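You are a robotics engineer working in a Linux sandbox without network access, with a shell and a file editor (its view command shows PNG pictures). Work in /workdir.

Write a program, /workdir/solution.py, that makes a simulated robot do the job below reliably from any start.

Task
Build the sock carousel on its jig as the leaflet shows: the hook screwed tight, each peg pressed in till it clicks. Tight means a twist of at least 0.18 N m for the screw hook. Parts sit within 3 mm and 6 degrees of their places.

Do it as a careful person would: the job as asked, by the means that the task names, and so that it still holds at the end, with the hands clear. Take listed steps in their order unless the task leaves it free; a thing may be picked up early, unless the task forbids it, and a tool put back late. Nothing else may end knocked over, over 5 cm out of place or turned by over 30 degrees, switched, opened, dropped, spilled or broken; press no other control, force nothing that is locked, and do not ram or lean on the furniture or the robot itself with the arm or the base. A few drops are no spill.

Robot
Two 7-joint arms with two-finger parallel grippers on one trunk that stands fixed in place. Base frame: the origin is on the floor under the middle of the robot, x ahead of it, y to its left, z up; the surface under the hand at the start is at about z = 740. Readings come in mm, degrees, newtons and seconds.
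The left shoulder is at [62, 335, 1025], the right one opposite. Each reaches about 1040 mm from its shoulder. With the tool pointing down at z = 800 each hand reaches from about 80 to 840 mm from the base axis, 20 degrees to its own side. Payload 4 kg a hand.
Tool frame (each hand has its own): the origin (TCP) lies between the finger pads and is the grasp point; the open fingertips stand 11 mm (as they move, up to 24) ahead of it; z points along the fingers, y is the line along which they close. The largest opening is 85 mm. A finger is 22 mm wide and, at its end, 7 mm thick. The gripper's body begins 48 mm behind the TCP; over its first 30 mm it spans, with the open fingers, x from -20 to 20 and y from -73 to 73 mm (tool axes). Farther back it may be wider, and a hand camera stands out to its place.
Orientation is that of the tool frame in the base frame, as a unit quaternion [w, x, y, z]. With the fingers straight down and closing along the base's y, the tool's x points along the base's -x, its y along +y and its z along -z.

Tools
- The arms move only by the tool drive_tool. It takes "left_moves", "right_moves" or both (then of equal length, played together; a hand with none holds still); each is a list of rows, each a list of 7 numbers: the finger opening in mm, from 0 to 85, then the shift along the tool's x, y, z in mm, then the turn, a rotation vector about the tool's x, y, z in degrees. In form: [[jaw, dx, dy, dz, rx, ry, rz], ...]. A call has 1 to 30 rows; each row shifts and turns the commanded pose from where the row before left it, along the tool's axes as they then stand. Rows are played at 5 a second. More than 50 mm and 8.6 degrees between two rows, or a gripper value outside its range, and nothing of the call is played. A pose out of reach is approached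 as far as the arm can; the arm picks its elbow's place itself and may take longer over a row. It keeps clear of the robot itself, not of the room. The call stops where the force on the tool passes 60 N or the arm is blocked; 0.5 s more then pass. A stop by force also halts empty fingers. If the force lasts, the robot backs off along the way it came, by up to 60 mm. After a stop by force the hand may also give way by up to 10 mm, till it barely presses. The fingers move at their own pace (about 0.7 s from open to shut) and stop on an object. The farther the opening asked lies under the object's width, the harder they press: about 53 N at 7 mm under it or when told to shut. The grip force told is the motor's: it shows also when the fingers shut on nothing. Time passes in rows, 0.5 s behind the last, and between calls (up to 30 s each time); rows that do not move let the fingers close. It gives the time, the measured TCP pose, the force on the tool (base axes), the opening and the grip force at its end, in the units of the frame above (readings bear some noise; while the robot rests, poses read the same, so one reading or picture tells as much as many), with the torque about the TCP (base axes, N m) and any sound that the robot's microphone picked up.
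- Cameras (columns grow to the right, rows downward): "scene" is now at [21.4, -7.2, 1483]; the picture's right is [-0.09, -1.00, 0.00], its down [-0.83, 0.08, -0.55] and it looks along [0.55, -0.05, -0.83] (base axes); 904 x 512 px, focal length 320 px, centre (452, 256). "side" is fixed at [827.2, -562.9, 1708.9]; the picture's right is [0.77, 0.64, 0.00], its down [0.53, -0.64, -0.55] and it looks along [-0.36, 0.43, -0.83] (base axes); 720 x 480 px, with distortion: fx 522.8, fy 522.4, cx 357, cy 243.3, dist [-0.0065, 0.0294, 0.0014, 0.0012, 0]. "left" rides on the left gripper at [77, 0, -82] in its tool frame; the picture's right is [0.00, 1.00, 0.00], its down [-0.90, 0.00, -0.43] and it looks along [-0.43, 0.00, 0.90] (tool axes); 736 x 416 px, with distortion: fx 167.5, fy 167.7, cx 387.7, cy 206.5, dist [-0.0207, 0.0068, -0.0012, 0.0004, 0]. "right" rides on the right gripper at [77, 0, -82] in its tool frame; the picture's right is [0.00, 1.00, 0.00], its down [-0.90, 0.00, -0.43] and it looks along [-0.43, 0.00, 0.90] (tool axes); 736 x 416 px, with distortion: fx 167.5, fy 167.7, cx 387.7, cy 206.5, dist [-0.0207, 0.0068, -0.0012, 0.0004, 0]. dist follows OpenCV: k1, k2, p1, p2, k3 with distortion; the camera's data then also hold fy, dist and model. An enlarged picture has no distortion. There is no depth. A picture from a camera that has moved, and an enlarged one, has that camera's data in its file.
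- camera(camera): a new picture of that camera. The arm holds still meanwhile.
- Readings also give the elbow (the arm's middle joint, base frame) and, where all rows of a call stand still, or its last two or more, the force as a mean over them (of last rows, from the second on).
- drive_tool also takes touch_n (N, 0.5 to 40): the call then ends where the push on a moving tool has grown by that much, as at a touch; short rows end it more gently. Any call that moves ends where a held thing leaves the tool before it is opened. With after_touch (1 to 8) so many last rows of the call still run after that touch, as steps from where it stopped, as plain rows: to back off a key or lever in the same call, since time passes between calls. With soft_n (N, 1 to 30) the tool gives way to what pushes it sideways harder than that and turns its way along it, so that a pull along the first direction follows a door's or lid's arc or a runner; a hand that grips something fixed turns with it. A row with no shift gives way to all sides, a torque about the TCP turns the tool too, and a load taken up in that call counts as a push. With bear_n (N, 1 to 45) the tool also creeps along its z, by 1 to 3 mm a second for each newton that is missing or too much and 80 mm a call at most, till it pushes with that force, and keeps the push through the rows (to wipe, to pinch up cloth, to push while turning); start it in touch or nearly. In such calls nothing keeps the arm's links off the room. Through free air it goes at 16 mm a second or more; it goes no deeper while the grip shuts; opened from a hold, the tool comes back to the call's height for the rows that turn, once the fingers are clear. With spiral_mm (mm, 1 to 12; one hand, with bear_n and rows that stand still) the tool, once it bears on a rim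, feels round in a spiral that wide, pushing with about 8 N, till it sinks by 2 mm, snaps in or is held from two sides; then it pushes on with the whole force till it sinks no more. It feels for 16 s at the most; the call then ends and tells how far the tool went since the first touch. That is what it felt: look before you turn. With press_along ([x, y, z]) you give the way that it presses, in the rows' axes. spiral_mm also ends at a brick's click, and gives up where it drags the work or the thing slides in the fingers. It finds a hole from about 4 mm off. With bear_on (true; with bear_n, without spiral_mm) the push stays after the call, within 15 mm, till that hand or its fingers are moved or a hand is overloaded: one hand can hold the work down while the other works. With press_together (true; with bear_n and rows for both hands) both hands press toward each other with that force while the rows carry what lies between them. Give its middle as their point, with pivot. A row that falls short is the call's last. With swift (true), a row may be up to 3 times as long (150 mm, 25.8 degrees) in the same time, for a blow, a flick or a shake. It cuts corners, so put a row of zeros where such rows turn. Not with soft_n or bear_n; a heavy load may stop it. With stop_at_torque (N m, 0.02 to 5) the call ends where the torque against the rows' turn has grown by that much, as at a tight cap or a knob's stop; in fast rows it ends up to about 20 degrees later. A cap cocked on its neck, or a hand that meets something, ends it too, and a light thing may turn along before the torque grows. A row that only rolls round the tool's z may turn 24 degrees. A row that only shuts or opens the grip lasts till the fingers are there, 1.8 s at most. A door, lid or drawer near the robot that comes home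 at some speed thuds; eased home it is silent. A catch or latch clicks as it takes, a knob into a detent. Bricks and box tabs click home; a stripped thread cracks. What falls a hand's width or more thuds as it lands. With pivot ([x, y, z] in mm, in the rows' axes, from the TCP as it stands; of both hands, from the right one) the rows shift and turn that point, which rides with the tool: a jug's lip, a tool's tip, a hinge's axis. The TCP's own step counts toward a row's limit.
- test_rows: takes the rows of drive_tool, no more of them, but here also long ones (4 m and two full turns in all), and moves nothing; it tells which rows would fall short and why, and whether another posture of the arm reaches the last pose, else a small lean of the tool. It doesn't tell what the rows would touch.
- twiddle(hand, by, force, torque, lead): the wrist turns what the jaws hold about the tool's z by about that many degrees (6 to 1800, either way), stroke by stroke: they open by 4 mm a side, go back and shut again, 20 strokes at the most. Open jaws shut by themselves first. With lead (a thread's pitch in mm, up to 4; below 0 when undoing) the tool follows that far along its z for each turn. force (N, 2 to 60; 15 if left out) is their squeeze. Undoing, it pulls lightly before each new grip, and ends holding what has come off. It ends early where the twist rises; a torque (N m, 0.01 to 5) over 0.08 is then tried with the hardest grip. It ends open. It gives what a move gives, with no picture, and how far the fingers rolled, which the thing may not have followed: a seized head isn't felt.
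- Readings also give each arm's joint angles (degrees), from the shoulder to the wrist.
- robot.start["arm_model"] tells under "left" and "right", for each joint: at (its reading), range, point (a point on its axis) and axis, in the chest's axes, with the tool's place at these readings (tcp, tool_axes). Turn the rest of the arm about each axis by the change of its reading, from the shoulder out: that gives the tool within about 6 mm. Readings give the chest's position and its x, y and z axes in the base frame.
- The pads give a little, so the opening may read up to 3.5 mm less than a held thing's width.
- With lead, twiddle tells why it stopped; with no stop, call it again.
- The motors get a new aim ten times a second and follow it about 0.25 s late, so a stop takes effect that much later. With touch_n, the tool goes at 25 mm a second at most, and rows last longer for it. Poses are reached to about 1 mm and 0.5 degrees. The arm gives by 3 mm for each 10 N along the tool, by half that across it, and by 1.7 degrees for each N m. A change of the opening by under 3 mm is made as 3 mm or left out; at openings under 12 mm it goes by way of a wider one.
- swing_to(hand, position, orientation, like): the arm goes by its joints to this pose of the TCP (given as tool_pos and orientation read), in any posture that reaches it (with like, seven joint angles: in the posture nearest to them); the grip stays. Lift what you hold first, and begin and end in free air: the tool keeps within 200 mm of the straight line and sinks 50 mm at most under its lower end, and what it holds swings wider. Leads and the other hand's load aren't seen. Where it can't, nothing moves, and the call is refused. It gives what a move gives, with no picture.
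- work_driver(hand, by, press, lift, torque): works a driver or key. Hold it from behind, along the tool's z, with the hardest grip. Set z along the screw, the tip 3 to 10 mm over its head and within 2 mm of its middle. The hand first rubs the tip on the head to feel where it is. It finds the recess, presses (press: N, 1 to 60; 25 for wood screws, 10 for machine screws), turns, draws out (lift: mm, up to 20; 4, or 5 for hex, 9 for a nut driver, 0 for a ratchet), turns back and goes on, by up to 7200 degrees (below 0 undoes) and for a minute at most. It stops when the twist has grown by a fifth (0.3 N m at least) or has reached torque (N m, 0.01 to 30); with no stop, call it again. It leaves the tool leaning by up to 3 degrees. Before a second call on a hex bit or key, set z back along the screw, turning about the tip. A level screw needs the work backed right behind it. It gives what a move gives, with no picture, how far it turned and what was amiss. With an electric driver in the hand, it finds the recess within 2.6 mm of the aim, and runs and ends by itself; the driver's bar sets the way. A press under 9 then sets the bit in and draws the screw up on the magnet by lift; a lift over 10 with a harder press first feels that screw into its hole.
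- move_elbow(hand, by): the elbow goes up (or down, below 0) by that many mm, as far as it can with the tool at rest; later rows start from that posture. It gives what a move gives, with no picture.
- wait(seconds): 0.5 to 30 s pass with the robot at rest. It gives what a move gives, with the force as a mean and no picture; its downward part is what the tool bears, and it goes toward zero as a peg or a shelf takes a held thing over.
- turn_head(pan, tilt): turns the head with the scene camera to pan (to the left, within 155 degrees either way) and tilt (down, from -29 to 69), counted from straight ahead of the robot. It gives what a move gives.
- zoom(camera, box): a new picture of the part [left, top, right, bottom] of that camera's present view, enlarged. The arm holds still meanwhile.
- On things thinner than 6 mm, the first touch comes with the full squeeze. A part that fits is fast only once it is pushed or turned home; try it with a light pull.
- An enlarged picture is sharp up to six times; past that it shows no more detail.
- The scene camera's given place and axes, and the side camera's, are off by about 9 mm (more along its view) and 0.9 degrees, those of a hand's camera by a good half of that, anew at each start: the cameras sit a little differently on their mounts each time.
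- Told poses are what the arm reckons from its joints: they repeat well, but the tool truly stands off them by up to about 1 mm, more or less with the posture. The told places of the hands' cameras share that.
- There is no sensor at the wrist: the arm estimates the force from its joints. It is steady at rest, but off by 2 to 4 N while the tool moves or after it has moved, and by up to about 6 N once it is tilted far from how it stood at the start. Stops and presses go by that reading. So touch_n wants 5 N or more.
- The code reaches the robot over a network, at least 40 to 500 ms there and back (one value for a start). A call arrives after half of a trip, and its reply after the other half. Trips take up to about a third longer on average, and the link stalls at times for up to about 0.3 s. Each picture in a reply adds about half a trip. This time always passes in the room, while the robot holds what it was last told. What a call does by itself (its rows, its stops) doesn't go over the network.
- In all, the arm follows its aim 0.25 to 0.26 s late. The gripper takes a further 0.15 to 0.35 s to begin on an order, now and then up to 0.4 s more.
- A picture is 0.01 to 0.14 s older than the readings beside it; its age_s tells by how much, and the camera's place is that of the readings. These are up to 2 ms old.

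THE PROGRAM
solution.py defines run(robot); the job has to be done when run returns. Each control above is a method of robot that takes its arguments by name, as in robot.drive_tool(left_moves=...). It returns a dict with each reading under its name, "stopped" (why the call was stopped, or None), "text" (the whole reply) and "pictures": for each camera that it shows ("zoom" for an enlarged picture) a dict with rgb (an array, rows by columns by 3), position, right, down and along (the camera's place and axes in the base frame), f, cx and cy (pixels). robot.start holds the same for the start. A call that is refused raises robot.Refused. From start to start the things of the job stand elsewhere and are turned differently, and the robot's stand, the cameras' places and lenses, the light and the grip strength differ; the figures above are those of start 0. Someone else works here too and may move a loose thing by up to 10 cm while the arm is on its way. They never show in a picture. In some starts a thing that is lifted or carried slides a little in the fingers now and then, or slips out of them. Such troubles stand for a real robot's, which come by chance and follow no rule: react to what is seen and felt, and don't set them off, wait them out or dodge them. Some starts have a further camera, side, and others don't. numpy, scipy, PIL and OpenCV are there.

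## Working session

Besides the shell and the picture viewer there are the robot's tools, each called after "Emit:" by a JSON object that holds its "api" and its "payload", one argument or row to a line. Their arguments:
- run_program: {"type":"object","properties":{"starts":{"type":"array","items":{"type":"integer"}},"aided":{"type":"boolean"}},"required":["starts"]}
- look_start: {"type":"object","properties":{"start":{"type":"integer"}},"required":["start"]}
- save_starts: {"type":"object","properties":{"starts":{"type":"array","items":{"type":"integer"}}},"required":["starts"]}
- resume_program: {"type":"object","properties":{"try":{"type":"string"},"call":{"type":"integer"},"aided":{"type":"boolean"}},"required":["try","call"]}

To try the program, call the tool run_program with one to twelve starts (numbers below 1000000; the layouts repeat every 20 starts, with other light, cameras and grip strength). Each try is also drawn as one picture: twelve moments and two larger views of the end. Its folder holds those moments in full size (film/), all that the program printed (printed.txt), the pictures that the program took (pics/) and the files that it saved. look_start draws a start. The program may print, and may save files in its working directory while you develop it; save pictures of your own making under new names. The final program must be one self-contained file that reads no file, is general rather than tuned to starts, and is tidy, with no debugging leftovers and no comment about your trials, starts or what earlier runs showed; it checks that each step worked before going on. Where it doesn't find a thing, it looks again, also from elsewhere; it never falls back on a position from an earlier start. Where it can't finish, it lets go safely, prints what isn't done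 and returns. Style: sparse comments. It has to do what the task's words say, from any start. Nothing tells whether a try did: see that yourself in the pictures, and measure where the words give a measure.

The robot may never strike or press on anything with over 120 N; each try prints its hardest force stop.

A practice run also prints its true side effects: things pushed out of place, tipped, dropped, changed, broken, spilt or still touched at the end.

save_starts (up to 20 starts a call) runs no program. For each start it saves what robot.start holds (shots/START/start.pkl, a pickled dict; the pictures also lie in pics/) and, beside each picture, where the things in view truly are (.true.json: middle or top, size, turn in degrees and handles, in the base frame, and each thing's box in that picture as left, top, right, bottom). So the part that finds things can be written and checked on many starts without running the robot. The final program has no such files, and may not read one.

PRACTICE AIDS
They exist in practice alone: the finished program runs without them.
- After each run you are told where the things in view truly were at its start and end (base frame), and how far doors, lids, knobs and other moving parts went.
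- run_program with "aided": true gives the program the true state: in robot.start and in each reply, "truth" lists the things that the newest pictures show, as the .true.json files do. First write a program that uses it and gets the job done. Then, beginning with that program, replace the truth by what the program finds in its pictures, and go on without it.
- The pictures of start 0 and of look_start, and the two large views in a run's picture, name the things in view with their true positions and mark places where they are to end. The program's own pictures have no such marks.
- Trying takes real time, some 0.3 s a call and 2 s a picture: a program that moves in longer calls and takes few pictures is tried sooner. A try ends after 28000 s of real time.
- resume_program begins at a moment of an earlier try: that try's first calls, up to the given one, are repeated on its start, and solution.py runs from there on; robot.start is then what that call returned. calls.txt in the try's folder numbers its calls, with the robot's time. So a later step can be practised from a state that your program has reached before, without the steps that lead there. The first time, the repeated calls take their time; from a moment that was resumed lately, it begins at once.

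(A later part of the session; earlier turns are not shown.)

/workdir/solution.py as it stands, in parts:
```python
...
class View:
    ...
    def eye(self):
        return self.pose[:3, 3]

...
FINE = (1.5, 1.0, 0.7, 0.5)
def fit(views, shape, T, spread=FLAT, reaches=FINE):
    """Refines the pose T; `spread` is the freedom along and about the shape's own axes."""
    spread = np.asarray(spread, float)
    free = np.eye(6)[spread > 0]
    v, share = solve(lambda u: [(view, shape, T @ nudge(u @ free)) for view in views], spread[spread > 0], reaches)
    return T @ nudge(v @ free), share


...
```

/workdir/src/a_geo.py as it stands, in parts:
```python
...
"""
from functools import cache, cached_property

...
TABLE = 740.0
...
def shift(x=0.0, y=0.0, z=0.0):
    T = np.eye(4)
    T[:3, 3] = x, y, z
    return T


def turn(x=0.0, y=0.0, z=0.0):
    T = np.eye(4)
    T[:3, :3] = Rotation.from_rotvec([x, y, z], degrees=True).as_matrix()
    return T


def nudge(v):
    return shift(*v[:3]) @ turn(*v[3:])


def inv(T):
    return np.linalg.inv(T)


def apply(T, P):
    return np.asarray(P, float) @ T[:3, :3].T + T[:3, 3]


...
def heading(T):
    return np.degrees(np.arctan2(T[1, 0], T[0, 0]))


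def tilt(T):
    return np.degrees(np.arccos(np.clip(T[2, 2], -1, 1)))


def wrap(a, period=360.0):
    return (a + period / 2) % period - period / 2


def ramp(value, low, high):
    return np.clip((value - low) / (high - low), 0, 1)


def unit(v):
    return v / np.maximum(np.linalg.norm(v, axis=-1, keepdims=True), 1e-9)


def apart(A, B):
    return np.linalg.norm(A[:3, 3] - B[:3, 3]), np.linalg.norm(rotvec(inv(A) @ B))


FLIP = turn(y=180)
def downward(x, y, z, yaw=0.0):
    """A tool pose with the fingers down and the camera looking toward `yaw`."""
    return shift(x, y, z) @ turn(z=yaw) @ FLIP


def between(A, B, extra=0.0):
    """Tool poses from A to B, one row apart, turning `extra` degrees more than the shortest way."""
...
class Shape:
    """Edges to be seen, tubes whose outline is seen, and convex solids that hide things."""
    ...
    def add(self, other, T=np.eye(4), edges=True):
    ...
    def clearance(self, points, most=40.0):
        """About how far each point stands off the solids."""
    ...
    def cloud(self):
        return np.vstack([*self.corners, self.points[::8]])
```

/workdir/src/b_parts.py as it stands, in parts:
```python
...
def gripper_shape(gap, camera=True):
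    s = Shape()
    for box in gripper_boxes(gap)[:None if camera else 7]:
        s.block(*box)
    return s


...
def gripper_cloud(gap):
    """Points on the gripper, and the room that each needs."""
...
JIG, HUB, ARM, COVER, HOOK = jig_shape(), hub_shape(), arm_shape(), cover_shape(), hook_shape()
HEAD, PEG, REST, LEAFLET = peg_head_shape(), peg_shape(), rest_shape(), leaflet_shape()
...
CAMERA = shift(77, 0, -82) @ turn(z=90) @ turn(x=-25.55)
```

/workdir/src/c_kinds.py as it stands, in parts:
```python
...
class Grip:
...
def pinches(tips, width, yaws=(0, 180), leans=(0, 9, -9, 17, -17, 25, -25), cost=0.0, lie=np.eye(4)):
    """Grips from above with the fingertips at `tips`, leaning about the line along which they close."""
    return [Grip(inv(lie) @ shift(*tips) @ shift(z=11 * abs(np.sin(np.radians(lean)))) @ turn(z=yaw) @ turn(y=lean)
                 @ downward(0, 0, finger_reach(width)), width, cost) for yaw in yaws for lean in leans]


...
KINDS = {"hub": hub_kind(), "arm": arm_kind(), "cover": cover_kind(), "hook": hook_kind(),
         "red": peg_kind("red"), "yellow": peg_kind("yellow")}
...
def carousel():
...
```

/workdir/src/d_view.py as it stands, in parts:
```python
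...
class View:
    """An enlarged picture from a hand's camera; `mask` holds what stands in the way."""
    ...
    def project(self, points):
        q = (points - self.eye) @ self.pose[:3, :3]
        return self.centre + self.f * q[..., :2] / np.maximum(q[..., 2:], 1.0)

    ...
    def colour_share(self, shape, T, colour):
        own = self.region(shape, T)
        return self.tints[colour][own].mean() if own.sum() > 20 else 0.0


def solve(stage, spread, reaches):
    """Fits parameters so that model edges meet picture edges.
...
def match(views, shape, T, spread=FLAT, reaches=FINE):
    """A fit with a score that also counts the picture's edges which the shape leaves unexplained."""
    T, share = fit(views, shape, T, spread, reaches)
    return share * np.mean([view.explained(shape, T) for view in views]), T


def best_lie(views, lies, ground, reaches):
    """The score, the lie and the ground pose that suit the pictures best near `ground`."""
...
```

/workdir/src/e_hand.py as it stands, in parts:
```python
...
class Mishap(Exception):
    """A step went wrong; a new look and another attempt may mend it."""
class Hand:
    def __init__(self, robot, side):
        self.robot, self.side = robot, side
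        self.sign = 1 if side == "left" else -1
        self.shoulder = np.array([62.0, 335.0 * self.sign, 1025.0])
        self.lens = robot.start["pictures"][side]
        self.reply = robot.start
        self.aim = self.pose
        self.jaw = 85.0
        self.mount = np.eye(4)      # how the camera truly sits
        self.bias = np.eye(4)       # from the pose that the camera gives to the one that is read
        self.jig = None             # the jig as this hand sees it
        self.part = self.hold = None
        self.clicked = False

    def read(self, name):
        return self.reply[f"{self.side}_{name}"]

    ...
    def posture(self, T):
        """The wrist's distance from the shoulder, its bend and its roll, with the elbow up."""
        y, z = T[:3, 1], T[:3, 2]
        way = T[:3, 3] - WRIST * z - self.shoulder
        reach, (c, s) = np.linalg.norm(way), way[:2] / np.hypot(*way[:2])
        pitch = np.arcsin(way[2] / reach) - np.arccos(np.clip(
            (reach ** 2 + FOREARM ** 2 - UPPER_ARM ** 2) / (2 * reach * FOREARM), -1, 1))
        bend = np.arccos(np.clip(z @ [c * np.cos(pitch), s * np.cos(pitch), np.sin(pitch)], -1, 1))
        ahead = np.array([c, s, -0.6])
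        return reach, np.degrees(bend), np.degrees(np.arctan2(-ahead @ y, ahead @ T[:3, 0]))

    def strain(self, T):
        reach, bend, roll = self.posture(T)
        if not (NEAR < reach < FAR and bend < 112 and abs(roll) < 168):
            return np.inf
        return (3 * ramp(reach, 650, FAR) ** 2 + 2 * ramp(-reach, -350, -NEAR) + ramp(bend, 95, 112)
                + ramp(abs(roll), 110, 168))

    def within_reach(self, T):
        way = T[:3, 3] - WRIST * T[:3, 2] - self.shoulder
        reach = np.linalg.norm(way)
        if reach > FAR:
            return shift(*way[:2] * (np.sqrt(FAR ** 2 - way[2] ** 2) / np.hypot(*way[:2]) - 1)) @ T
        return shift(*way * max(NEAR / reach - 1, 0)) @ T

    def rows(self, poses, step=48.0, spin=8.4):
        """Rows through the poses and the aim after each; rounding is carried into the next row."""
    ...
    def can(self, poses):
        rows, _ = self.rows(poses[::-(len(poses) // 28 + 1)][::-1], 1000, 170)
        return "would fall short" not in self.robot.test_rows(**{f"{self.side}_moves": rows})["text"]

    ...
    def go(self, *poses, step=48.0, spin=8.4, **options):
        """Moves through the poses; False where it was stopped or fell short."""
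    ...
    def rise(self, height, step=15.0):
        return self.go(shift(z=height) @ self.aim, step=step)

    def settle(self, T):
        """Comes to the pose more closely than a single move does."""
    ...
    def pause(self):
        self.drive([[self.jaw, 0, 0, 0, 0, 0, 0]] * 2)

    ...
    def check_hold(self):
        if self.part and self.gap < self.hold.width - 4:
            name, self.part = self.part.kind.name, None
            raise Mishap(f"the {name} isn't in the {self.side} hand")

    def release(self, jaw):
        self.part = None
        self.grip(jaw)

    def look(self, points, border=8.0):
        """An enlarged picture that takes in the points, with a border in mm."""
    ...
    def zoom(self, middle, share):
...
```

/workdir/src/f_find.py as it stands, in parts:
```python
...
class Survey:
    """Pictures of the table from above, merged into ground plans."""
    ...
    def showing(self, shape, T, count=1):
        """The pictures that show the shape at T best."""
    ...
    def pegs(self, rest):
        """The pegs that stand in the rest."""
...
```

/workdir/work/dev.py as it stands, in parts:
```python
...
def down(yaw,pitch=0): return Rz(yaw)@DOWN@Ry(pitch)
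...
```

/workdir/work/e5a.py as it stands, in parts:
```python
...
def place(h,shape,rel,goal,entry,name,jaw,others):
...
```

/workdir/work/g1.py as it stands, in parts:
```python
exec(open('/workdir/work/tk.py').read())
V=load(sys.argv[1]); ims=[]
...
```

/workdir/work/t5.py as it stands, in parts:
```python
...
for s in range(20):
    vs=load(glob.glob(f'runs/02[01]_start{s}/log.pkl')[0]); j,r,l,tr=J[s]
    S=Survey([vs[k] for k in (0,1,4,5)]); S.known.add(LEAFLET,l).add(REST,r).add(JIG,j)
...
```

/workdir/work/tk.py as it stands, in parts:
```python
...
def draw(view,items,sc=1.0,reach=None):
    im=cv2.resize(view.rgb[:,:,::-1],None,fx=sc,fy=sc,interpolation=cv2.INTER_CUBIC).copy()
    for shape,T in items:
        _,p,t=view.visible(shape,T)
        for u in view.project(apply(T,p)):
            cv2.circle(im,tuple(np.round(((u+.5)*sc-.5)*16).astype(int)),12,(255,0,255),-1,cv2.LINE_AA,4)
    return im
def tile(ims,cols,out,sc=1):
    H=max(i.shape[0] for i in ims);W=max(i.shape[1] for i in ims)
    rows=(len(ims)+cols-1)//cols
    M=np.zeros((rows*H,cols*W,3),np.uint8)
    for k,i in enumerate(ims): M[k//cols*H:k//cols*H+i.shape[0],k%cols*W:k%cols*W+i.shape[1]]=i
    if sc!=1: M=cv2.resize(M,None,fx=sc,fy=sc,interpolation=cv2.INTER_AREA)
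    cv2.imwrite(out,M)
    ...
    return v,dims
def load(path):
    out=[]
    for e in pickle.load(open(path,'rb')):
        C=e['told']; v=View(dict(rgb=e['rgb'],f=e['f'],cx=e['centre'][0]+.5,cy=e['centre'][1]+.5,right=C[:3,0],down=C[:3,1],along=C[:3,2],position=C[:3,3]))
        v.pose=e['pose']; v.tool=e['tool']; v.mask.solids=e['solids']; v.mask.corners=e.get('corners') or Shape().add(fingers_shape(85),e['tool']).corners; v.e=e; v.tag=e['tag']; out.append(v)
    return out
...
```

```bash
cd /workdir && sed -i 's/np.arctan2(-ahead @ y, ahead @ T\[:3, 0\])/np.arctan2(ahead @ y, ahead @ x)/; s/        y, z = T\[:3, 1\], T\[:3, 2\]/        x, y, z = T[:3, :3].T/; s/3 \* ramp(reach, 650, FAR) \*\* 2/2 * ramp(reach, 670, FAR) ** 2/; s/        self.clicked = False/        self.clicked = False\n        self.failed = []            # tool poses at which something went wrong/' src/e_hand.py
cat > src/g_plan.py <<'EOF'
# ---------------------------------------------------------------- planning

HOVER = 60.0    # how far over a grip the hand stops to look
BACK = 70.0     # how far the hands draw back from a part that they pass


def spare(room, tools, gap, load=np.zeros((0, 3))):
    """The least room, in mm, that the gripper and its load have to spare at these tool poses."""
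    points, needs = gripper_cloud(round(gap))
    points, needs = np.vstack([points, load]), np.r_[needs, np.full(len(load), 3.0)]
    world = np.vstack([apply(T, points) for T in tools])
    gaps = np.minimum(room.clearance(world), world[:, 2] - TABLE)
    return (gaps.reshape(len(tools), -1) - needs).min()


def cheapest(options):
    """Of (cost, check, value), the value that is cheapest once its slow check is added, and that cost."""
    found, least = None, np.inf
    for cost, check, value in sorted(options, key=lambda option: option[0]):
        if cost >= least:
            break
        cost += check()
        if cost < least:
            found, least = value, cost
    return found, least


class Stance:
    """A hand that comes from above to hold a part at a pose with a grip."""

    def __init__(self, hand, pose, grip, room, hover=HOVER):
        self.hand, self.pose, self.grip, self.room, self.hover = hand, pose, grip, room, hover
        self.tool = pose @ grip.pose
        self.above = shift(z=hover) @ self.tool
        self.jaw = min(grip.width + 20, 82)
        self.strain = np.inf
        lean = tilt(self.tool @ FLIP)
        if lean < 33:
            self.strain = max(hand.strain(self.tool), hand.strain(self.above)) + (lean / 20) ** 2 + grip.cost / 2
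            self.strain += 1.5 * sum(max(apart(T, self.tool)) < 12 for T in hand.failed)

    @cached_property
    def squeeze(self):
        """A cost for want of room. It also narrows the opening where that helps."""
        width = self.grip.width
        tools = [shift(z=z) @ self.tool for z in (3, 18, 38, self.hover)]
        shut = spare(self.room, tools[:1], width)
        if shut < 0:
            return np.inf
        costs = {}
        for more, cost in ((22, 0.0), (14, 0.1), (8, 0.6)) if width else ((0, 0.0),):
            free = min(shut, spare(self.room, tools, width + more))
            costs[width + more] = cost + 2 * ramp(-free, -3.2, 0) if free >= 0 else np.inf
            if free > 3.2:
                break
        self.jaw = min(costs, key=costs.get)
        return costs[self.jaw]


def stances(hand, poses, grips, room, hover=HOVER):
    made = (Stance(hand, pose, grip, room, hover) for pose in poses for grip in grips)
    return [stance for stance in made if stance.strain < np.inf]


def easiest(options):
    return cheapest((stance.strain, lambda s=stance: s.squeeze, stance) for stance in options)[0]


def route(hand, goal, room):
    """Poses to the goal that rise no higher than needed and keep the wrist off its stops, or None."""
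    start = hand.aim
    gap = hand.gap if hand.part else max(hand.gap, hand.jaw)
    load = apply(inv(hand.hold.pose), hand.part.kind.shape.cloud) if hand.part else np.zeros((0, 3))
    enough = min(16, spare(room, [start], gap, load), spare(room, [goal], gap, load)) - 1.5
    rolled = -hand.sign * hand.read("joint angles")[6]

    def rolls(poses):
        return np.unwrap([rolled] + [hand.posture(T)[2] for T in [start, *poses]], period=360)[1:]

    extra = min((0, 360, -360), key=lambda more: np.abs(rolls(between(start, goal, more))).max() + abs(more) / 99)
    for height in np.arange(min(start[2, 3], goal[2, 3]), TABLE + 480, 25):
        A, B = (shift(z=max(height - T[2, 3], 0)) @ T for T in (start, goal))
        poses = [hand.within_reach(T) for T in between(start, A) + between(A, B, extra) + between(B, goal)] or [goal]
        middles = [shift(*(T - U)[:3, 3] / 2) @ U for T, U in zip([start, *poses], poses)]
        if spare(room, poses + middles, gap, load) >= enough:
            return poses
    return None


def passing_jaws(hold, grip):
    """Openings with which one hand can let go and the other take hold, or None where they'd clash."""
    far = shift(z=TABLE + 1000)
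    jaws = []
    for mine, other in ((hold, grip), (grip, hold)):
        room = Shape().add(gripper_shape(other.width), far @ other.pose)
        tools = [far @ mine.pose @ shift(z=-back) for back in (0, 20, 45)]
        jaws.append(next((mine.width + more for more in (22, 12) if spare(room, tools, mine.width + more) > 0), None))
    return jaws if all(jaws) else None


def meeting(giver, hold, taker, grip, room, x):
    """The part's pose in the air at which the hands can best pass it, and the cost."""
    a, b = hold.pose[:3, 2], grip.pose[:3, 2]
    across = unit(a - b)
    up = -unit(a + b + 0.01 * hold.pose[:3, 0])
    up = unit(up - across * (up @ across))
    R = np.eye(4)
    R[:3, :3] = [taker.sign * np.cross(across, up), taker.sign * across, up]
    R = R @ shift(*-(hold.pose + grip.pose)[:3, 3] / 2)
    pitches = range(0, 360, 30) if a @ b < -0.6 else (0, 25, -25)
    options = []
    for y, z, pitch in product(range(-250, 251, 100), range(110, 380, 45), pitches):
        T = shift(x, y, TABLE + z) @ turn(y=pitch) @ R
        ways = [(hand, own.width, [T @ own.pose, T @ own.pose @ shift(z=-BACK)])
                for hand, own in ((giver, hold), (taker, grip))]
        cost = z / 150 + sum(max(map(hand.strain, tools)) + 1.5 * sum(max(apart(U, tools[0])) < 12 for U in hand.failed)
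                             for hand, _, tools in ways)
        options.append((cost, lambda w=ways: 0 if all(spare(room, t, g + 22) > 25 for _, g, t in w) else np.inf, T))
    return cheapest(options)


EOF
sed -i 's/^from functools import cache, cached_property/from functools import cache, cached_property\nfrom itertools import product/' src/a_geo.py
cat > src/h_job.py <<'EOF'
# ---------------------------------------------------------------- the job

class GiveUp(Exception):
    """The job can't be finished."""


class Bench:
    """What stands on the table, and moves among it."""

    def __init__(self, robot):
        self.robot = robot
        self.hands = [Hand(robot, "left"), Hand(robot, "right")]
        self.jig = self.rest = self.leaflet = None
        self.seats = carousel()
        self.loose = []

    def other(self, hand):
        return self.hands[hand is self.hands[0]]

    def built(self, jig, without=None):
        s = Shape().add(JIG, jig, False)
        for seat in self.seats:
            if seat.filled and seat is not without:
                s.add(seat.kind.shape, jig @ seat.place, False)
        return s

    def room(self, hand, without=None):
        """All that stands on the table but one part or seat."""
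        jig = self.jig if hand.jig is None else hand.jig
        s = Shape() if jig is None else self.built(jig, without)
        things = [(part.kind.shape, part.pose) for part in self.loose if part is not without]
        for shape, T in [(REST, self.rest), (LEAFLET, self.leaflet), *things]:
            if T is not None:
                s.add(shape, T, False)
        return s

    def travel(self, hand, goal, *onward, alone=True):
        """Goes to the goal; False, with no move, where that or the poses after it can't be reached."""
        other = self.other(hand)
        if alone:
            self.park(other)
        poses = route(hand, goal, self.room(hand).add(gripper_shape(other.gap), other.pose))
        if poses is None or not hand.can([*poses, *onward]):
            return False
        if not hand.go(*poses):
            raise Mishap(f"the {hand.side} hand was stopped on its way")
        hand.aim = hand.pose
        return True

    def park(self, hand):
        goal = downward(300, 470 * hand.sign, 1060, 180 + 30 * hand.sign)
        if np.linalg.norm((hand.pose - goal)[:3, 3]) > 30 and not self.travel(hand, goal, alone=False):
            raise Mishap(f"the {hand.side} hand can't get out of the way")

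    def overhead(self, stations):
        """Pictures straight down from high over the table."""
        views = []
        for hand in self.hands:
            for x, y in stations:
                poses = [downward(x, y * hand.sign, 1080, yaw) for yaw in (90, -90)]
                pose = min(poses, key=lambda T: apart(T, hand.pose)[1] + 20 * hand.strain(T))
                if self.travel(hand, pose, alone=False):
                    views.append(hand.zoom((hand.lens["cx"], 0), 0.6))
        return views

    def calibrate(self, hand):
        """Finds how the hand's camera truly sits, from pictures of the jig from all sides."""
        room, middle, views = self.room(hand), self.jig[:3, 3] + (0, 0, 50), []
        outward = np.degrees(np.arctan2(*(middle - hand.shoulder)[1::-1]))
        sense = np.sign(hand.posture(hand.pose)[2]) or 1
        for roll, lean in zip(np.linspace(140, -140, 7) * sense, (18, -15, 15, -20, 0, 20, -15)):
            for share in (1, 0.5, 0, -0.5):
                T = shift(*middle) @ turn(z=outward + 180 + roll) @ turn(y=lean * share) @ FLIP @ CAMERA
                T = hand.within_reach(shift(*middle - T[:3, 3]) @ T @ shift(z=-250) @ inv(CAMERA))
                if spare(room, [T], 85) > 20 and hand.posture(T)[1] < 112 and self.travel(hand, T):
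                    views.append(hand.look(apply(self.jig, JIG.cloud), 15))
                    views[-1].mask.add(REST, self.rest)
                    break

        def stage(v):
            hand.mount, hand.jig = nudge(v[:6]), self.jig @ nudge(v[6:])
            return [(view, JIG, hand.jig) for view in views]

        spread = (5, 5, 7, 0.6, 0.6, 0.6, 12, 12, 3, 0.2, 0.2, 3)
        if len(views) < 4 or solve(stage, spread, (12, 10, 8, 6, 4, 3, 2, 1.5, 1, 0.7, 0.7))[1] < 0.35:
            hand.mount, hand.jig = np.eye(4), None
            raise Mishap(f"the {hand.side} camera doesn't show the jig clearly")

    def survey(self):
        """Finds the jig, the rest, the leaflet and the loose parts, looking from more places while one is missing."""
        views = []
        for stations in (((480, 80), (480, 380)), ((620, 250), (320, 250)), ((650, 420), (300, 420))):
            views += self.overhead(stations)
            if self.find_stands(Survey(views)):
                for hand in self.hands[::-1]:
                    if hand.jig is None:
                        self.calibrate(hand)
                if self.find_parts(Survey(views)):
                    return
        if any(hand.jig is None for hand in self.hands):
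            raise Mishap("the jig, the peg rest or the leaflet isn't seen")

    def find_stands(self, survey):
        jig = survey.jig() if self.hands[0].jig is None else self.hands[0].jig
        if jig is None:
            return False
        self.jig = shift(*jig[:2, 3], TABLE) @ turn(z=45 + wrap(heading(jig) - 45, 90))
        survey.known = self.built(self.jig)
        rest, leaflet = survey.rest(), survey.leaflet()
        self.rest = self.rest if rest is None else rest
        self.leaflet = self.leaflet if leaflet is None else leaflet
        return self.rest is not None and self.leaflet is not None

    def find_parts(self, survey):
        """True where all the parts that are still needed are found."""
        self.find_stands(survey)
        wanted = [seat.kind for seat in self.seats if not seat.filled]
        self.loose = survey.pegs(self.rest)
        survey.known.add(REST, self.rest).add(LEAFLET, self.leaflet)
        for part in self.loose + [hand.part for hand in self.hands if hand.part]:
            if part.kind in wanted:
                wanted.remove(part.kind)
        lying = survey.lying(wanted)
        self.loose += lying
        return len(lying) == len(wanted)


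class Carrier(Bench):
    """Picks parts up, passes them from hand to hand and sets them down."""

    def seat_stances(self, hand, seat, grips):
        goals = [hand.jig @ seat.place @ turn(z=a) for a in seat.kind.turns]
        return stances(hand, goals, grips, self.room(hand), seat.kind.entry + 14)

    def best_pass(self, giver, hold, gives):
        """The other hand's grip, the openings and the part's pose for passing it on, and the cost."""
        taker, room = self.other(giver), self.room(giver)
        by_grip = {}
        for give in gives:
            if give.hand is taker:
                by_grip.setdefault(give.grip, []).append(give)
        best, least = None, np.inf
        for grip, options in by_grip.items():
            jaws = passing_jaws(hold, grip)
            if jaws and easiest(options):
                pose, cost = meeting(giver, hold, taker, grip, room, max(self.jig[0, 3] - 60, 400))
                if cost + grip.cost < least:
                    best, least = (grip, jaws, pose), cost + grip.cost
        return best, least

    def plan_pick(self, seat, parts):
        """The best stance for picking up one of the parts, with the seat in mind; or None."""
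        grips = seat.kind.grips
        gives = [give for hand in self.hands for give in self.seat_stances(hand, seat, grips)]
        takes = [(part, take) for part in parts for hand in self.hands
                 for take in stances(hand, [part.pose], grips, self.room(hand, part))]
        onward = {}
        for give in gives:
            onward.setdefault((give.hand, give.grip), []).append(give)
        direct = ((take.strain + give.strain, lambda t=take, g=give: t.squeeze + g.squeeze, (part, take))
                  for part, take in takes for give in onward.get((take.hand, take.grip), ()))
        passed = ((3 * take.strain + 1, lambda t=take: t.squeeze if t.squeeze == np.inf
                   else 3 * t.squeeze + self.best_pass(t.hand, t.grip, gives)[1] / 2, (part, take))
                  for part, take in takes)
        relayed = ((take.strain, lambda t=take: t.squeeze, (part, take)) for part, take in takes)
        return cheapest(direct)[0] or cheapest(passed)[0] or cheapest(relayed)[0]

    def fetch(self, seat):
        """Picks up a part for the seat and returns the hand that holds it."""
        for _ in range(8):
            plan = self.plan_pick(seat, [part for part in self.loose if part.kind is seat.kind])
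            if plan is None:
                raise Mishap(f"no {seat.kind.name} is seen where a hand can get at it")
            part, take = plan
            hand = take.hand
            hand.jaw = take.jaw
            if not self.travel(hand, take.above, take.tool):
                hand.failed.append(take.tool)
                continue
            expected = part.pose
            self.sight(hand, part)
            if max(apart(expected, part.pose)) < 8:
                self.pick(hand, part, take.grip)
                return hand
        raise Mishap(f"the {seat.kind.name} can't be reached")

    def sight(self, hand, part):
        """Looks closely at a loose part and corrects its pose."""
        kind = part.kind
        shape = HEAD if kind.shape is PEG and not part.lie else kind.shape
        view = hand.look(apply(part.pose, shape.cloud), 14)
        view.mask.add(self.room(hand, part))
        if part.lie:
            ground = part.pose @ inv(part.lie.pose)
            ground[2, 3] = hand.jig[2, 3]
            score, part.lie, ground = best_lie([view], kind.lies, ground, (8, 6, *FINE))
            part.pose = ground @ part.lie.pose
        else:
            score, part.pose = match([view], shape, part.pose, (10, 10, 1.5, 0, 0, 10))
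        if score < 0.25 or view.colour_share(shape, part.pose, kind.colour) < 0.3:
            raise Mishap(f"the {kind.name} isn't where it was")

    def pick(self, hand, part, grip):
        tool = part.pose @ grip.pose @ hand.bias
        hand.go(shift(z=HOVER - 8) @ tool)
        hand.go(tool, step=8, touch_n=8)
        if (hand.pose - tool)[2, 3] > 3:
            hand.failed.append(tool)
            raise Mishap(f"the fingers met something on the way to the {part.kind.name}")
        self.loose.remove(part)
        hand.take(part, Grip(grip.pose, grip.width))
        if abs(hand.gap - grip.width) > 4:
            hand.release(grip.width + 22 if grip.width < 60 else 85)
            raise Mishap(f"the fingers didn't shut squarely on the {part.kind.name}")
        if not hand.rise(max(HOVER, part.kind.entry + 25)):
            raise Mishap(f"the {part.kind.name} didn't come up")

    def check_held(self, hand):
        """Measures how the part sits in the fingers."""
        hand.check_hold()
        kind = hand.part.kind
        held = Shape().add(kind.shape, inv(hand.hold.pose))
        view = hand.look(apply(hand.pose, held.cloud), 12)
        T, share = fit([view], held, view.tool, (3, 1, 3, 1, 4, 2), FINE)
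        if share < 0.3:
            raise Mishap(f"the {kind.name} isn't seen clearly in the fingers")
        hand.hold.pose = hand.hold.pose @ inv(T) @ view.tool

    def pass_on(self, giver, seat):
        """Gives the part to the other hand, in a grip that suits the seat. False where there is none."""
        taker, part = self.other(giver), giver.part
        self.check_held(giver)
        plan, _ = self.best_pass(giver, giver.hold, self.seat_stances(taker, seat, seat.kind.grips))
        if plan is None:
            return False
        grip, (opening, taker.jaw), pose = plan
        for hand, tool, back in ((giver, pose @ giver.hold.pose, 0), (taker, pose @ grip.pose, BACK)):
            if not self.travel(hand, tool @ shift(z=-back), tool @ shift(z=back - BACK), alone=hand is giver):
                hand.failed.append(tool)
                raise Mishap(f"the hands can't meet to pass the {part.kind.name}")
        self.check_held(giver)
        pose = giver.pose @ inv(giver.bias) @ inv(giver.hold.pose)
        view = taker.look(apply(pose, part.kind.shape.cloud))
        view.mask.add(gripper_shape(giver.gap), giver.pose)
        pose, share = fit([view], part.kind.shape, pose, (2, 2, 2, 1, 1, 1))
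        tool = pose @ grip.pose @ taker.bias
        if share < 0.25 or not taker.go(tool @ shift(z=10 - BACK)) or not taker.go(tool, step=6, touch_n=8):
            taker.go(tool @ shift(z=-BACK), step=10)
            raise Mishap(f"the {taker.side} hand can't take the {part.kind.name}")
        giver.check_hold()
        taker.take(part, Grip(grip.pose, grip.width))
        giver.release(opening)
        giver.go(giver.aim @ shift(z=-BACK), step=12)
        self.park(giver)
        return True


class Builder(Carrier):
    """Builds the parts in."""

    def locate(self, hand, seat, goal):
        """Corrects the goal by a look at what carries the seat."""
        base = seat.base
        shape, T = (base.kind.shape, hand.jig @ base.place) if base else (JIG, hand.jig)
        view = hand.look(apply(T, shape.cloud))
        if base:
            view.mask.add(self.built(hand.jig, base))
        if hand.part:
            view.mask.add(hand.part.kind.shape, view.tool @ inv(hand.hold.pose), False)
        found, share = fit([view], shape, T, (2, 2, 0, 0, 0, 0 if shape is COVER else 3))
        if share < 0.25:
            raise Mishap(f"the place for the {seat.kind.name} doesn't look as it should")
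        if seat.kind.shape is ARM:
            pin = apply(goal, (-66, 0, 0))
            return shift(*apply(found @ inv(T), pin) - pin) @ goal
        return found @ inv(T) @ goal

    def insert(self, hand, seat, stance):
        """Lowers the held part into the seat, trying a little to each side where it catches."""
        kind = seat.kind
        if not self.travel(hand, stance.above, stance.tool):
            hand.failed.append(stance.tool)
            raise Mishap(f"the place for the {kind.name} can't be reached that way")
        hand.clicked = False
        for dx, dy in ((0, 0), (0, 0), (0, 0.8), (0, -0.8), (0.8, 0), (-0.8, 0)):
            self.check_held(hand)
            goal = self.locate(hand, seat, stance.pose)
            tool = goal @ shift(dx, dy) @ hand.hold.pose @ hand.bias
            hand.go(shift(z=stance.hover) @ tool @ inv(hand.pose) @ hand.aim, step=10)
            hand.settle(shift(z=kind.entry + 2) @ tool)
            hand.go(shift(z=-kind.entry - 5) @ hand.aim, step=max(1.5, kind.entry / 27), touch_n=7)
            height = (hand.pose - tool)[2, 3]
            if height < 2.5 or kind.shape is HOOK:
                return goal
            hand.rise(stance.hover - height, 6)
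            hand.aim = hand.pose
        raise Mishap(f"the {kind.name} doesn't go in")

    def inspect(self, hand, seat, goal):
        """Whether the part sits in the seat."""
        kind = seat.kind
        shape = HEAD if kind.shape is PEG else kind.shape
        view = hand.look(apply(goal, shape.cloud))
        view.mask.add(self.built(hand.jig, seat))
        score, T = match([view], shape, goal, (2, 2, 2, 1.5, 1.5, 0 if shape is COVER else 3))
        off = np.linalg.norm(apply(T, shape.cloud) - apply(goal, shape.cloud), axis=1).max()
        return score > 0.25 and off < 4 and view.colour_share(shape, T, kind.colour) > 0.3

    def fill(self, seat):
        hand = next((hand for hand in self.hands if hand.part), None) or self.fetch(seat)
        options = self.seat_stances(hand, seat, [hand.hold])
        if seat.kind.shape is HOOK:
            options = [stance for stance in options if 115 < hand.posture(stance.tool)[2] < 150]
        stance = easiest(options)
        if stance is None:
            if not self.pass_on(hand, seat):
                raise GiveUp("no way")
            return
        goal = self.insert(hand, seat, stance)
        if seat.kind.shape is HOOK:
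            self.screw(hand, seat)
            return
        hand.release(stance.jaw)
        seat.filled, seat.done = True, seat.kind.shape is not PEG or hand.clicked
        hand.rise(45)
        if not self.inspect(hand, seat, goal):
            seat.filled = seat.done = False
            raise Mishap(f"the {seat.kind.name} doesn't sit in its place")

    def twist(self, hand, angle, drop=0.0, **options):
        """Rolls the tool about its axis; clockwise from above is positive."""
        start, n = hand.aim, int(np.ceil(abs(angle) / (12 if options else 22.5)))
        return hand.go(*[start @ shift(z=drop * k / n) @ turn(z=angle * k / n) for k in range(1, n + 1)],
                       spin=24, **options)

    def screw(self, hand, seat):
        """Screws the hook, which the hand holds on the stud's tip, down till it is tight."""
        part, hold = hand.part, hand.hold
        hand.go(hand.aim @ shift(z=4.5), step=1.5)
        self.twist(hand, hand.posture(hand.aim)[2] + 100, 5)
        seat.filled = True
        hand.release(62)
        axis = hand.aim @ inv(hold.pose)
        for _ in range(20):
            self.twist(hand, -180)
            hand.pause()
            slack = hand.read("torque")[2]
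            hand.take(part, hold)
            if not self.twist(hand, 180, 0.6, stop_at_torque=0.3):
                break
            hand.release(62)
        for _ in range(20):
            self.twist(hand, 2.5)
            hand.pause()
            if hand.read("torque")[2] - slack > 0.55:
                seat.done = True
                break
        seat.place = shift(z=seat.place[2, 3]) @ turn(z=heading(inv(hand.jig) @ hand.pose @ inv(hold.pose)))
        hand.release(40)
        hand.rise(70)
        if not seat.done:
            raise GiveUp("hook")

    def press(self, seats):
        """Presses pegs home with shut fingertips. Of two, each hand holds the carousel down for the other."""
        options = [[stance for hand in self.hands
                    for stance in stances(hand, [hand.jig @ seat.place], THUMBS, self.room(hand, seat), 25)]
                   for seat in seats]
        chosen, _ = cheapest((sum(s.strain for s in group), lambda g=group: crowding(g), group)
                             for group in product(*options) if len({s.hand for s in group}) == len(group))
        if chosen is None:
            raise GiveUp(f"a {seats[0].kind.name} can't be reached to press it")
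        tools = []
        for seat, stance in zip(seats, chosen):
            hand = stance.hand
            hand.jaw = 0.0
            if not self.travel(hand, stance.above, stance.tool, alone=not tools):
                hand.failed.append(stance.tool)
                raise Mishap(f"the {seat.kind.name} can't be pressed that way")
            tools.append(self.locate(hand, seat, stance.pose) @ stance.grip.pose @ hand.bias)
        hands = [stance.hand for stance in chosen]
        for hand, tool in zip(hands, tools):
            hand.go(shift(z=5) @ tool @ inv(hand.pose) @ hand.aim, step=6)
            hand.pause()
            hand.clicked = False
        free = [hand.force for hand in hands]
        self.together(hands, -10)
        for hand, seat, zero in zip(hands, seats, free):
            rest = hand.aim
            while not (seat.done or hand.clicked):
                hand.pause()
                push = hand.force - zero
                if push[2] > 48 or not hand.go(shift(*np.clip(push[:2] / 5, -1, 1), -3) @ hand.aim) \
                        or (rest - hand.aim)[2, 3] > 45:
                    break
            seat.done |= hand.clicked
            hand.go(rest, step=5)
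        self.together(hands, 40)
        if not all(seat.done for seat in seats):
            raise Mishap(f"a {seats[0].kind.name} didn't click")

    def together(self, hands, height):
        """Moves the hands up or down at once."""
        moves = {}
        for hand in hands:
            moves[f"{hand.side}_moves"], aims = hand.rows([shift(z=height * k / 6) @ hand.aim for k in range(1, 7)])
            hand.aim = aims[-1]
        reply = self.robot.drive_tool(**moves)
        for hand in hands:
            hand.reply = reply
            hand.clicked |= "snap" in str(reply.get("heard"))

    def advance(self):
        """Takes the next step of the leaflet."""
        todo = [seat for seat in self.seats if not seat.done]
        shoulder = self.hands[int(self.rest[1, 3] < self.jig[1, 3])].shoulder
        seat = max((seat for seat in todo if seat.kind is todo[0].kind),
                   key=lambda seat: (seat.filled, np.linalg.norm((self.jig @ seat.place)[:3, 3] - shoulder)))
        group = [seat]
        if seat.kind is KINDS["yellow"]:
            group += [s for s in self.seats if s.kind is seat.kind and s.place[:2, 3] @ seat.place[:2, 3] < -1]
        empty = [seat for seat in group if not seat.filled]
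        if empty:
            self.fill(empty[0])
        else:
            self.press(group)

    def recover(self):
        for hand in self.hands:
            hand.aim = hand.pose
            if not hand.part:
                if hand.pose[2, 3] < 960:
                    hand.go(hand.within_reach(shift(z=HOVER) @ hand.aim), step=10)
                hand.grip(85)
        self.survey()

    def build(self):
        lost, mishaps = True, 0
        while not all(seat.done for seat in self.seats):
            try:
                if lost:
                    self.recover()
                    lost = False
                self.advance()
            except Mishap as mishap:
                print(f"Looking again: {mishap}.")
                lost, mishaps = True, mishaps + 1
                if mishaps > 12:
                    raise GiveUp("too much went wrong") from mishap


def crowding(group):
    """A cost for want of room, with the hands in these stances at once."""
    if len(group) == 2 and spare(Shape().add(gripper_shape(0), group[0].tool), [group[1].tool], 0) < 25:
        return np.inf
    return sum(stance.squeeze for stance in group)


EOF
cat >> src/c_kinds.py <<'EOF'
THUMBS = [grip for yaw in range(0, 360, 90) for lean in (0, 9, -9, 17, -17)
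          for grip in pinches((-6 * np.sign(lean), 0, 14.9), 0, (0,), (lean,), yaw % 180 / 300, turn(z=yaw))]


EOF
cat > src/y_run.py <<'EOF'
def run(robot):
    job = Builder(robot)
    try:
        job.build()
        print("The carousel is built.")
    except GiveUp as reason:
        print(f"Stopped: {reason}. Not done:", ", ".join(seat.kind.name for seat in job.seats if not seat.done))
    for hand in job.hands:
        job.park(hand)
EOF
python - <<'EOF'
p='/workdir/work/tk.py'; s=open(p).read()
a=s.index('def load(path)')
s=s[:a]+'''class FH:
    def __init__(self,mount=np.eye(4)): self.mount=mount
def mkview(e):
    C=e['told']; rgb=e['rgb'] if 'rgb' in e else cv2.imdecode(e['png'],1)
    v=View(dict(rgb=rgb,f=e['f'],cx=e['centre'][0]+.5,cy=e['centre'][1]+.5,right=C[:3,0],down=C[:3,1],along=C[:3,2],position=C[:3,3]),FH(inv(C)@e['pose']))
    v.mask.solids=list(e['solids']); v.mask.corners=list(e['corners']); v.e=e; v.tag=e.get('tag'); return v
def load(path): return [mkview(e) for e in pickle.load(open(path,'rb'))]
'''
open(p,'w').write(s)
EOF
cat > work/t6.py <<'EOF'
import sys,time; sys.path.insert(0,'work')
from tk import *
class FR:
    def __init__(s,k): s.start=pickle.load(open(f'shots/{k}/start.pkl','rb'))
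W={}
for s in map(int,sys.argv[1:]) if len(sys.argv)>1 else range(20):
    vs=load(glob.glob(f'runs/02[01]_start{s}/log.pkl')[0]); job=Builder(FR(s)); t0=time.time()
    S=lambda:Survey([vs[k] for k in (0,1,4,5)])
    ok=job.find_stands(S()); 
    for h in job.hands: h.jig=job.jig
    ok2=job.find_parts(S()); W[s]=(job.jig,job.rest,job.leaflet,[(p.kind.name,p.pose,p.lie and p.kind.lies.index(p.lie)) for p in job.loose])
    out=[]; t1=time.time()
    def fill(seat):
        plan=job.plan_pick(seat,[p for p in job.loose if p.kind is seat.kind]); seat.filled=True; seat.done=seat.kind.shape is not PEG
        if plan is None: out.append(f'{seat.kind.name}:NONE'); return
        part,take=plan; job.loose.remove(part); h=take.hand
        g=easiest(job_stances(h,seat,[take.grip]))
        if g is None:
            seat.filled=False; p,c=job.best_pass(h,take.grip,job.seat_stances(job.other(h),seat,seat.kind.grips)); seat.filled=True
            out.append(f'{seat.kind.name[:3]}:{h.side[0]}{take.strain+take.squeeze:.1f}>'+(f'pass{c:.1f}@{p[2][1,3]:.0f},{p[2][2,3]:.0f}' if p else 'RELAY'))
        else: out.append(f'{seat.kind.name[:3]}:{h.side[0]}{take.strain+take.squeeze:.1f}+{g.strain+g.squeeze:.1f}'+(f'^{tilt(take.tool@FLIP):.0f}' if tilt(take.tool@FLIP)>3 else ''))
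    def job_stances(h,seat,g):
        seat.filled=False; r=job.seat_stances(h,seat,g); seat.filled=True; return r
    def press(seats):
        options=[[st for h in job.hands for st in stances(h,[h.jig@seat.place],THUMBS,job.room(h,seat),25)] for seat in seats]
        ch,c=cheapest((sum(s.strain for s in g),lambda g=g:crowding(g),g) for g in product(*options) if len({s.hand for s in g})==len(g))
        if c>.7: out.append(f'P{c:.1f}')
        for x in seats: x.done=True
    job.fill=fill; job.press=press
    while not all(x.done for x in job.seats): job.advance()
    print(s,ok,ok2,f'{t1-t0:.0f}s {time.time()-t1:.0f}s',' '.join(out).replace('0.0','0'),flush=True)
if len(sys.argv)==1: pickle.dump(W,open('work/worlds.pkl','wb'))
EOF
python work/t6.py
```

```text
Traceback (most recent call last):
  File "/workdir/work/t6.py", line 7, in <module>
    vs=load(glob.glob(f'runs/02[01]_start{s}/log.pkl')[0]); job=Builder(FR(s)); t0=time.time()
  File "/workdir/work/tk.py", line 51, in load
    def load(path): return [mkview(e) for e in pickle.load(open(path,'rb'))]
                            ~~~~~~^^^
  File "/workdir/work/tk.py", line 50, in mkview
    v.mask.solids=list(e['solids']); v.mask.corners=list(e['corners']); v.e=e; v.tag=e.get('tag'); return v
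                                                         ~^^^^^^^^^^^
KeyError: 'corners'
```

```bash
cd /workdir && sed -i "s/v.mask.solids=list(e\['solids'\]); v.mask.corners=list(e\['corners'\]);/v.mask.solids=list(e['solids']); v.mask.corners=list(e.get('corners',[])); v.mask=v.mask if 'corners' in e else Shape().add(gripper_shape(85,False),v.tool);/" work/tk.py && python work/t6.py
```

```text
0 True True 10s 2s hub:r0+0 arm:l0+0 arm:l0+0 arm:l0+0 arm:l0.3+0.3 cov:r0+0 hoo:r0>pass1.0@228,865 red:l0+0 red:r0+0 red:r0+0 red:r0+0 yel:l0.2+0 yel:r0+0 yel:r0+0 yel:r0+0
1 True True 9s 1s hub:r0+0 arm:l0+0 arm:l0+0 arm:l0+0 arm:r0.9+0.2^9 cov:r0+0 hoo:r0>pass1.0@-272,865 red:r0+0 red:r0+0 red:r0+0 red:r0+0 yel:r0+0 yel:r0+0 yel:r0+0 yel:r0+0
2 True True 9s 2s hub:r0+0 arm:l0+0 arm:r0+0 arm:r0+0 arm:l0.2+0.2^9 cov:l0.2+0.2^9 hoo:r0>pass0.7@228,820 red:r0+0 red:l0.2+0.2^9 red:r0.6+0.2^9 red:r1.1+0 yel:r0+0 yel:l0.4+0.2^9 yel:r0+0 yel:r0.2+0.2^9
3 True True 9s 4s hub:l0.2+0.2 arm:l0+0 arm:l0+0 arm:r0.2+0.2^9 arm:r0.3>RELAY cov:r0.2+0.2^9 hoo:r0>pass1.0@-272,865 red:r0+0 red:r0+0 red:r0+0 red:l0+0 yel:l0.1+0 yel:r0+0 yel:r0+0 yel:r0+0
4 True True 9s 2s hub:r0+0 arm:l0+0 arm:l0+0 arm:r0+0 arm:l1.6+0.4^9 cov:l0.8+0.7^17 hoo:r0>pass1.0@-272,865 red:r0+0 red:l0+0 red:l0+0 red:r0.2+0 yel:r0+0 yel:r0+0 yel:r0+0 yel:r0.4+0.2^9
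5 True True 8s 2s hub:l0+0 arm:l0+0 arm:l0.2+0.2^9 arm:l1.0+0.3 arm:l2.1+0.2^9 cov:r0+0 hoo:l0>pass1.0@-228,865 red:l0+0 red:r0+0 red:l0+0 red:l0+0 yel:l0+0 yel:r0+0 yel:r0+0 yel:r0+0
6 True True 9s 1s hub:r0.2+0.2^9 arm:l0+0 arm:l0.3+0 arm:l0+0 arm:l0.4+0.2^9 cov:r0+0 hook:NONE red:l0+0 red:r0+0 red:r0+0 red:r0+0 yel:l0.2+0.2^9 yel:r0+0 yel:r0+0 yel:r0+0
7 True True 9s 2s hub:l0+0 arm:l0+0 arm:r0.3+0.2^9 arm:l0.1+0 arm:l1.0+1.0^17 cov:r0+0 hoo:l0>pass1.0@-228,865 red:r0+0 red:r0+0 red:l0+0 red:l0.2+0.2^9 yel:l0+0 yel:r0+0 yel:r0+0 yel:r1.0+0
8 True False 8s 2s hub:r0+0 arm:l0+0 arm:l0+0 arm:r0.2+0.2^9 arm:l0.2+0.2^9 cov:r0+0 hoo:r0>pass1.0@-272,865 red:l0+0 red:r0.2+0 red:l0.2+0.2^9 red:l1.2+0.2^9 yel:r0+0 yellow peg:NONE yellow peg:NONE yellow peg:NONE
9 True True 9s 2s hub:r0+0 arm:l0+0 arm:l0+0 arm:l0+0 arm:r0.9+0.2^9 cov:r0+0 hoo:r0>pass1.0@228,865 red:l0+0 red:r0+0 red:r0+0 red:l0+0 yel:l0+0 yel:r0+0 yel:r0+0 yel:l0+0
10 True True 12s 2s hub:r0+0 arm:l0+0 arm:l0+0.3 arm:l0.2+0.2^9 arm:r1.0+0.4^9 cov:l0+0 hoo:l0.2>pass1.0@-229,862 red:l0+0 red:r0.2+0.2^9 red:l0+0 red:l0+0 yel:l0+0 yel:l0+0 yel:r0.8+0 yel:l0.2+0
11 True True 10s 2s hub:r0.3+0.2^9 arm:l0+0 arm:l0+0 arm:l0.7+0.2^9 arm:r2.0+1.9^25 cov:r0+0 hoo:r0>pass1.0@-272,865 red:r0+0 red:r0+0 red:r0+0 red:r0+0 yel:r0.2+0.2^9 yel:r0+0 yel:r0+0 yel:r0+0
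12 True True 12s 3s hub:l0+0 arm:l0+0 arm:l0.8+0 arm:l1.7+0.2^9 arm:r1.9+1.0^17 cov:l0.6+0.2^9 hoo:l0>pass1.0@-228,865 red:l0+0 red:r0+0 red:l0+0 red:l0+0 yel:l0+0 yel:r0+0 yel:r0+0 yel:l0+0
13 True True 11s 2s hub:l0.2+0.2^9 arm:l0+0 arm:l0+0 arm:r0.2+0.2^9 arm:l0.4+0.4^9 cov:r0+0 hoo:r0>pass1.0@-272,865 red:r0+0 red:r0+0 red:r0+0 red:r0+0 yel:r0+0 yel:r0+0 yel:r0+0 yel:r0+0
14 True True 11s 2s hub:r0+0 arm:l0+0 arm:l0+0 arm:l0+0 arm:l0+0 cov:l0.3+0.2^9 hoo:r2.4>pass1.0@-267,856 red:l0+0 red:r0+0 red:r0+0 red:r0+0 yel:l0.2+0 yel:r0+0 yel:r0+0 yel:r0+0
15 True True 8s 1s hub:r0+0 arm:l0+0 arm:l0+0 arm:l0.5+0.2^9 arm:r1.5+0.4^9 cov:r0+0 hoo:l0.2>pass0.7@271,817 red:r0+0 red:r0+0 red:r0+0 red:r0+0 yel:r0+0 yel:r0+0 yel:r0+0 yel:r0+0
16 True True 9s 2s hub:l0+0 arm:l0+0 arm:l0+0 arm:l0.1+0.1 arm:l0.4+0 cov:l0.2+0.2^9 hoo:r0.2>pass1.0@-271,862 red:r0.2+0.2^9 red:r0+0 red:r0+0 red:r0+0 yel:r0.7+0.7^17 yel:r0+0 yel:r0+0 yel:r0+0
17 True True 9s 2s hub:l0+0 arm:l0+0 arm:r0+0 arm:r0.3+0 arm:l1.6+0 cov:r0+0 hook:NONE red:r0+0 red:r0+0 red:r0+0 red:r0.1+0 yel:r0+0 yel:r0+0.2 yel:r0+0 yel:r0+0
18 True True 10s 6s hub:r0.2+0.3^9 arm:l0+0 arm:l0+0.2 arm:l0+0 arm:l0.9+0.2^9 cover:NONE hoo:r0.2>pass1.2@-73,868 red:l2.1+0.2^9 red:l1.9+3.7^25 red:r0>RELAY red:r0+0 yel:l2.7+1.6^25 yel:r0+0 yel:r0>RELAY yel:r0>RELAY P0.9
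19 True True 10s 2s hub:r0+0 arm:l0+0 arm:l0+0 arm:l0+0 arm:l0+0 cov:l0+0 hook:NONE red:r0+0 red:r0+0 red:r0+0 red:r0+0 yel:r0.2+0.2^9 yel:r0+0 yel:r0+0 yel:r0+0
```

```bash
cd /workdir && cat > work/t7.py <<'EOF'
import sys,time; sys.path.insert(0,'work')
from tk import *
W=pickle.load(open('work/worlds.pkl','rb')); ims=[]
for s,n in ((6,'hook'),(17,'hook'),(19,'hook'),(14,'hook'),(18,'cover'),(3,'hook')):
    vs=load(glob.glob(f'runs/02[01]_start{s}/log.pkl')[0]); j,r,l,ps_=W[s]
    T=[p[1] for p in ps_ if p[0]==n][0]; sh=KINDS[n].shape; print(s,T[:3,3],T[:3,2], j[:3,3], 'leaf', apply(inv(l),T[:3,3]))
    for v in Survey(vs).showing(sh,T,2):
        c=v.project(apply(T,sh.cloud.mean(0))); im=draw(v,[(sh,T)] if 0 else [],3); ims.append(cv2.getRectSubPix(im,(450,400),tuple((3*c).tolist())))
tile(ims,4,'work/m0.png')
EOF
python work/t7.py
```

```text
6 [ 385.64 -219.8   754.4 ] [ 0.01 -0.99 -0.1 ] [510.38  58.09 740.  ] leaf [-420.22 -333.86   14.4 ]
17 [ 263.95 -136.58  754.4 ] [ 0.93 -0.34 -0.1 ] [369.33  -4.32 740.  ] leaf [-426.5   -99.11   14.4 ]
19 [ 530.28 -133.18  754.4 ] [ 0.96 -0.26 -0.1 ] [458.8  -3.4 740. ] leaf [-210.17  -78.1    14.4 ]
14 [ 651.87 -320.53  754.4 ] [ 0.33  0.94 -0.1 ] [510.56  54.94 740.  ] leaf [-173.82 -360.31   14.4 ]
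18 [797.92  13.05 740.  ] [0. 0. 1.] [612.64 105.49 740.  ] leaf [-82.17 -53.7    0.  ]
3 [ 632.94 -101.93  754.4 ] [-0.38 -0.92 -0.1 ] [416.29  50.06 740.  ] leaf [-50.79 -63.92  14.4 ]
```

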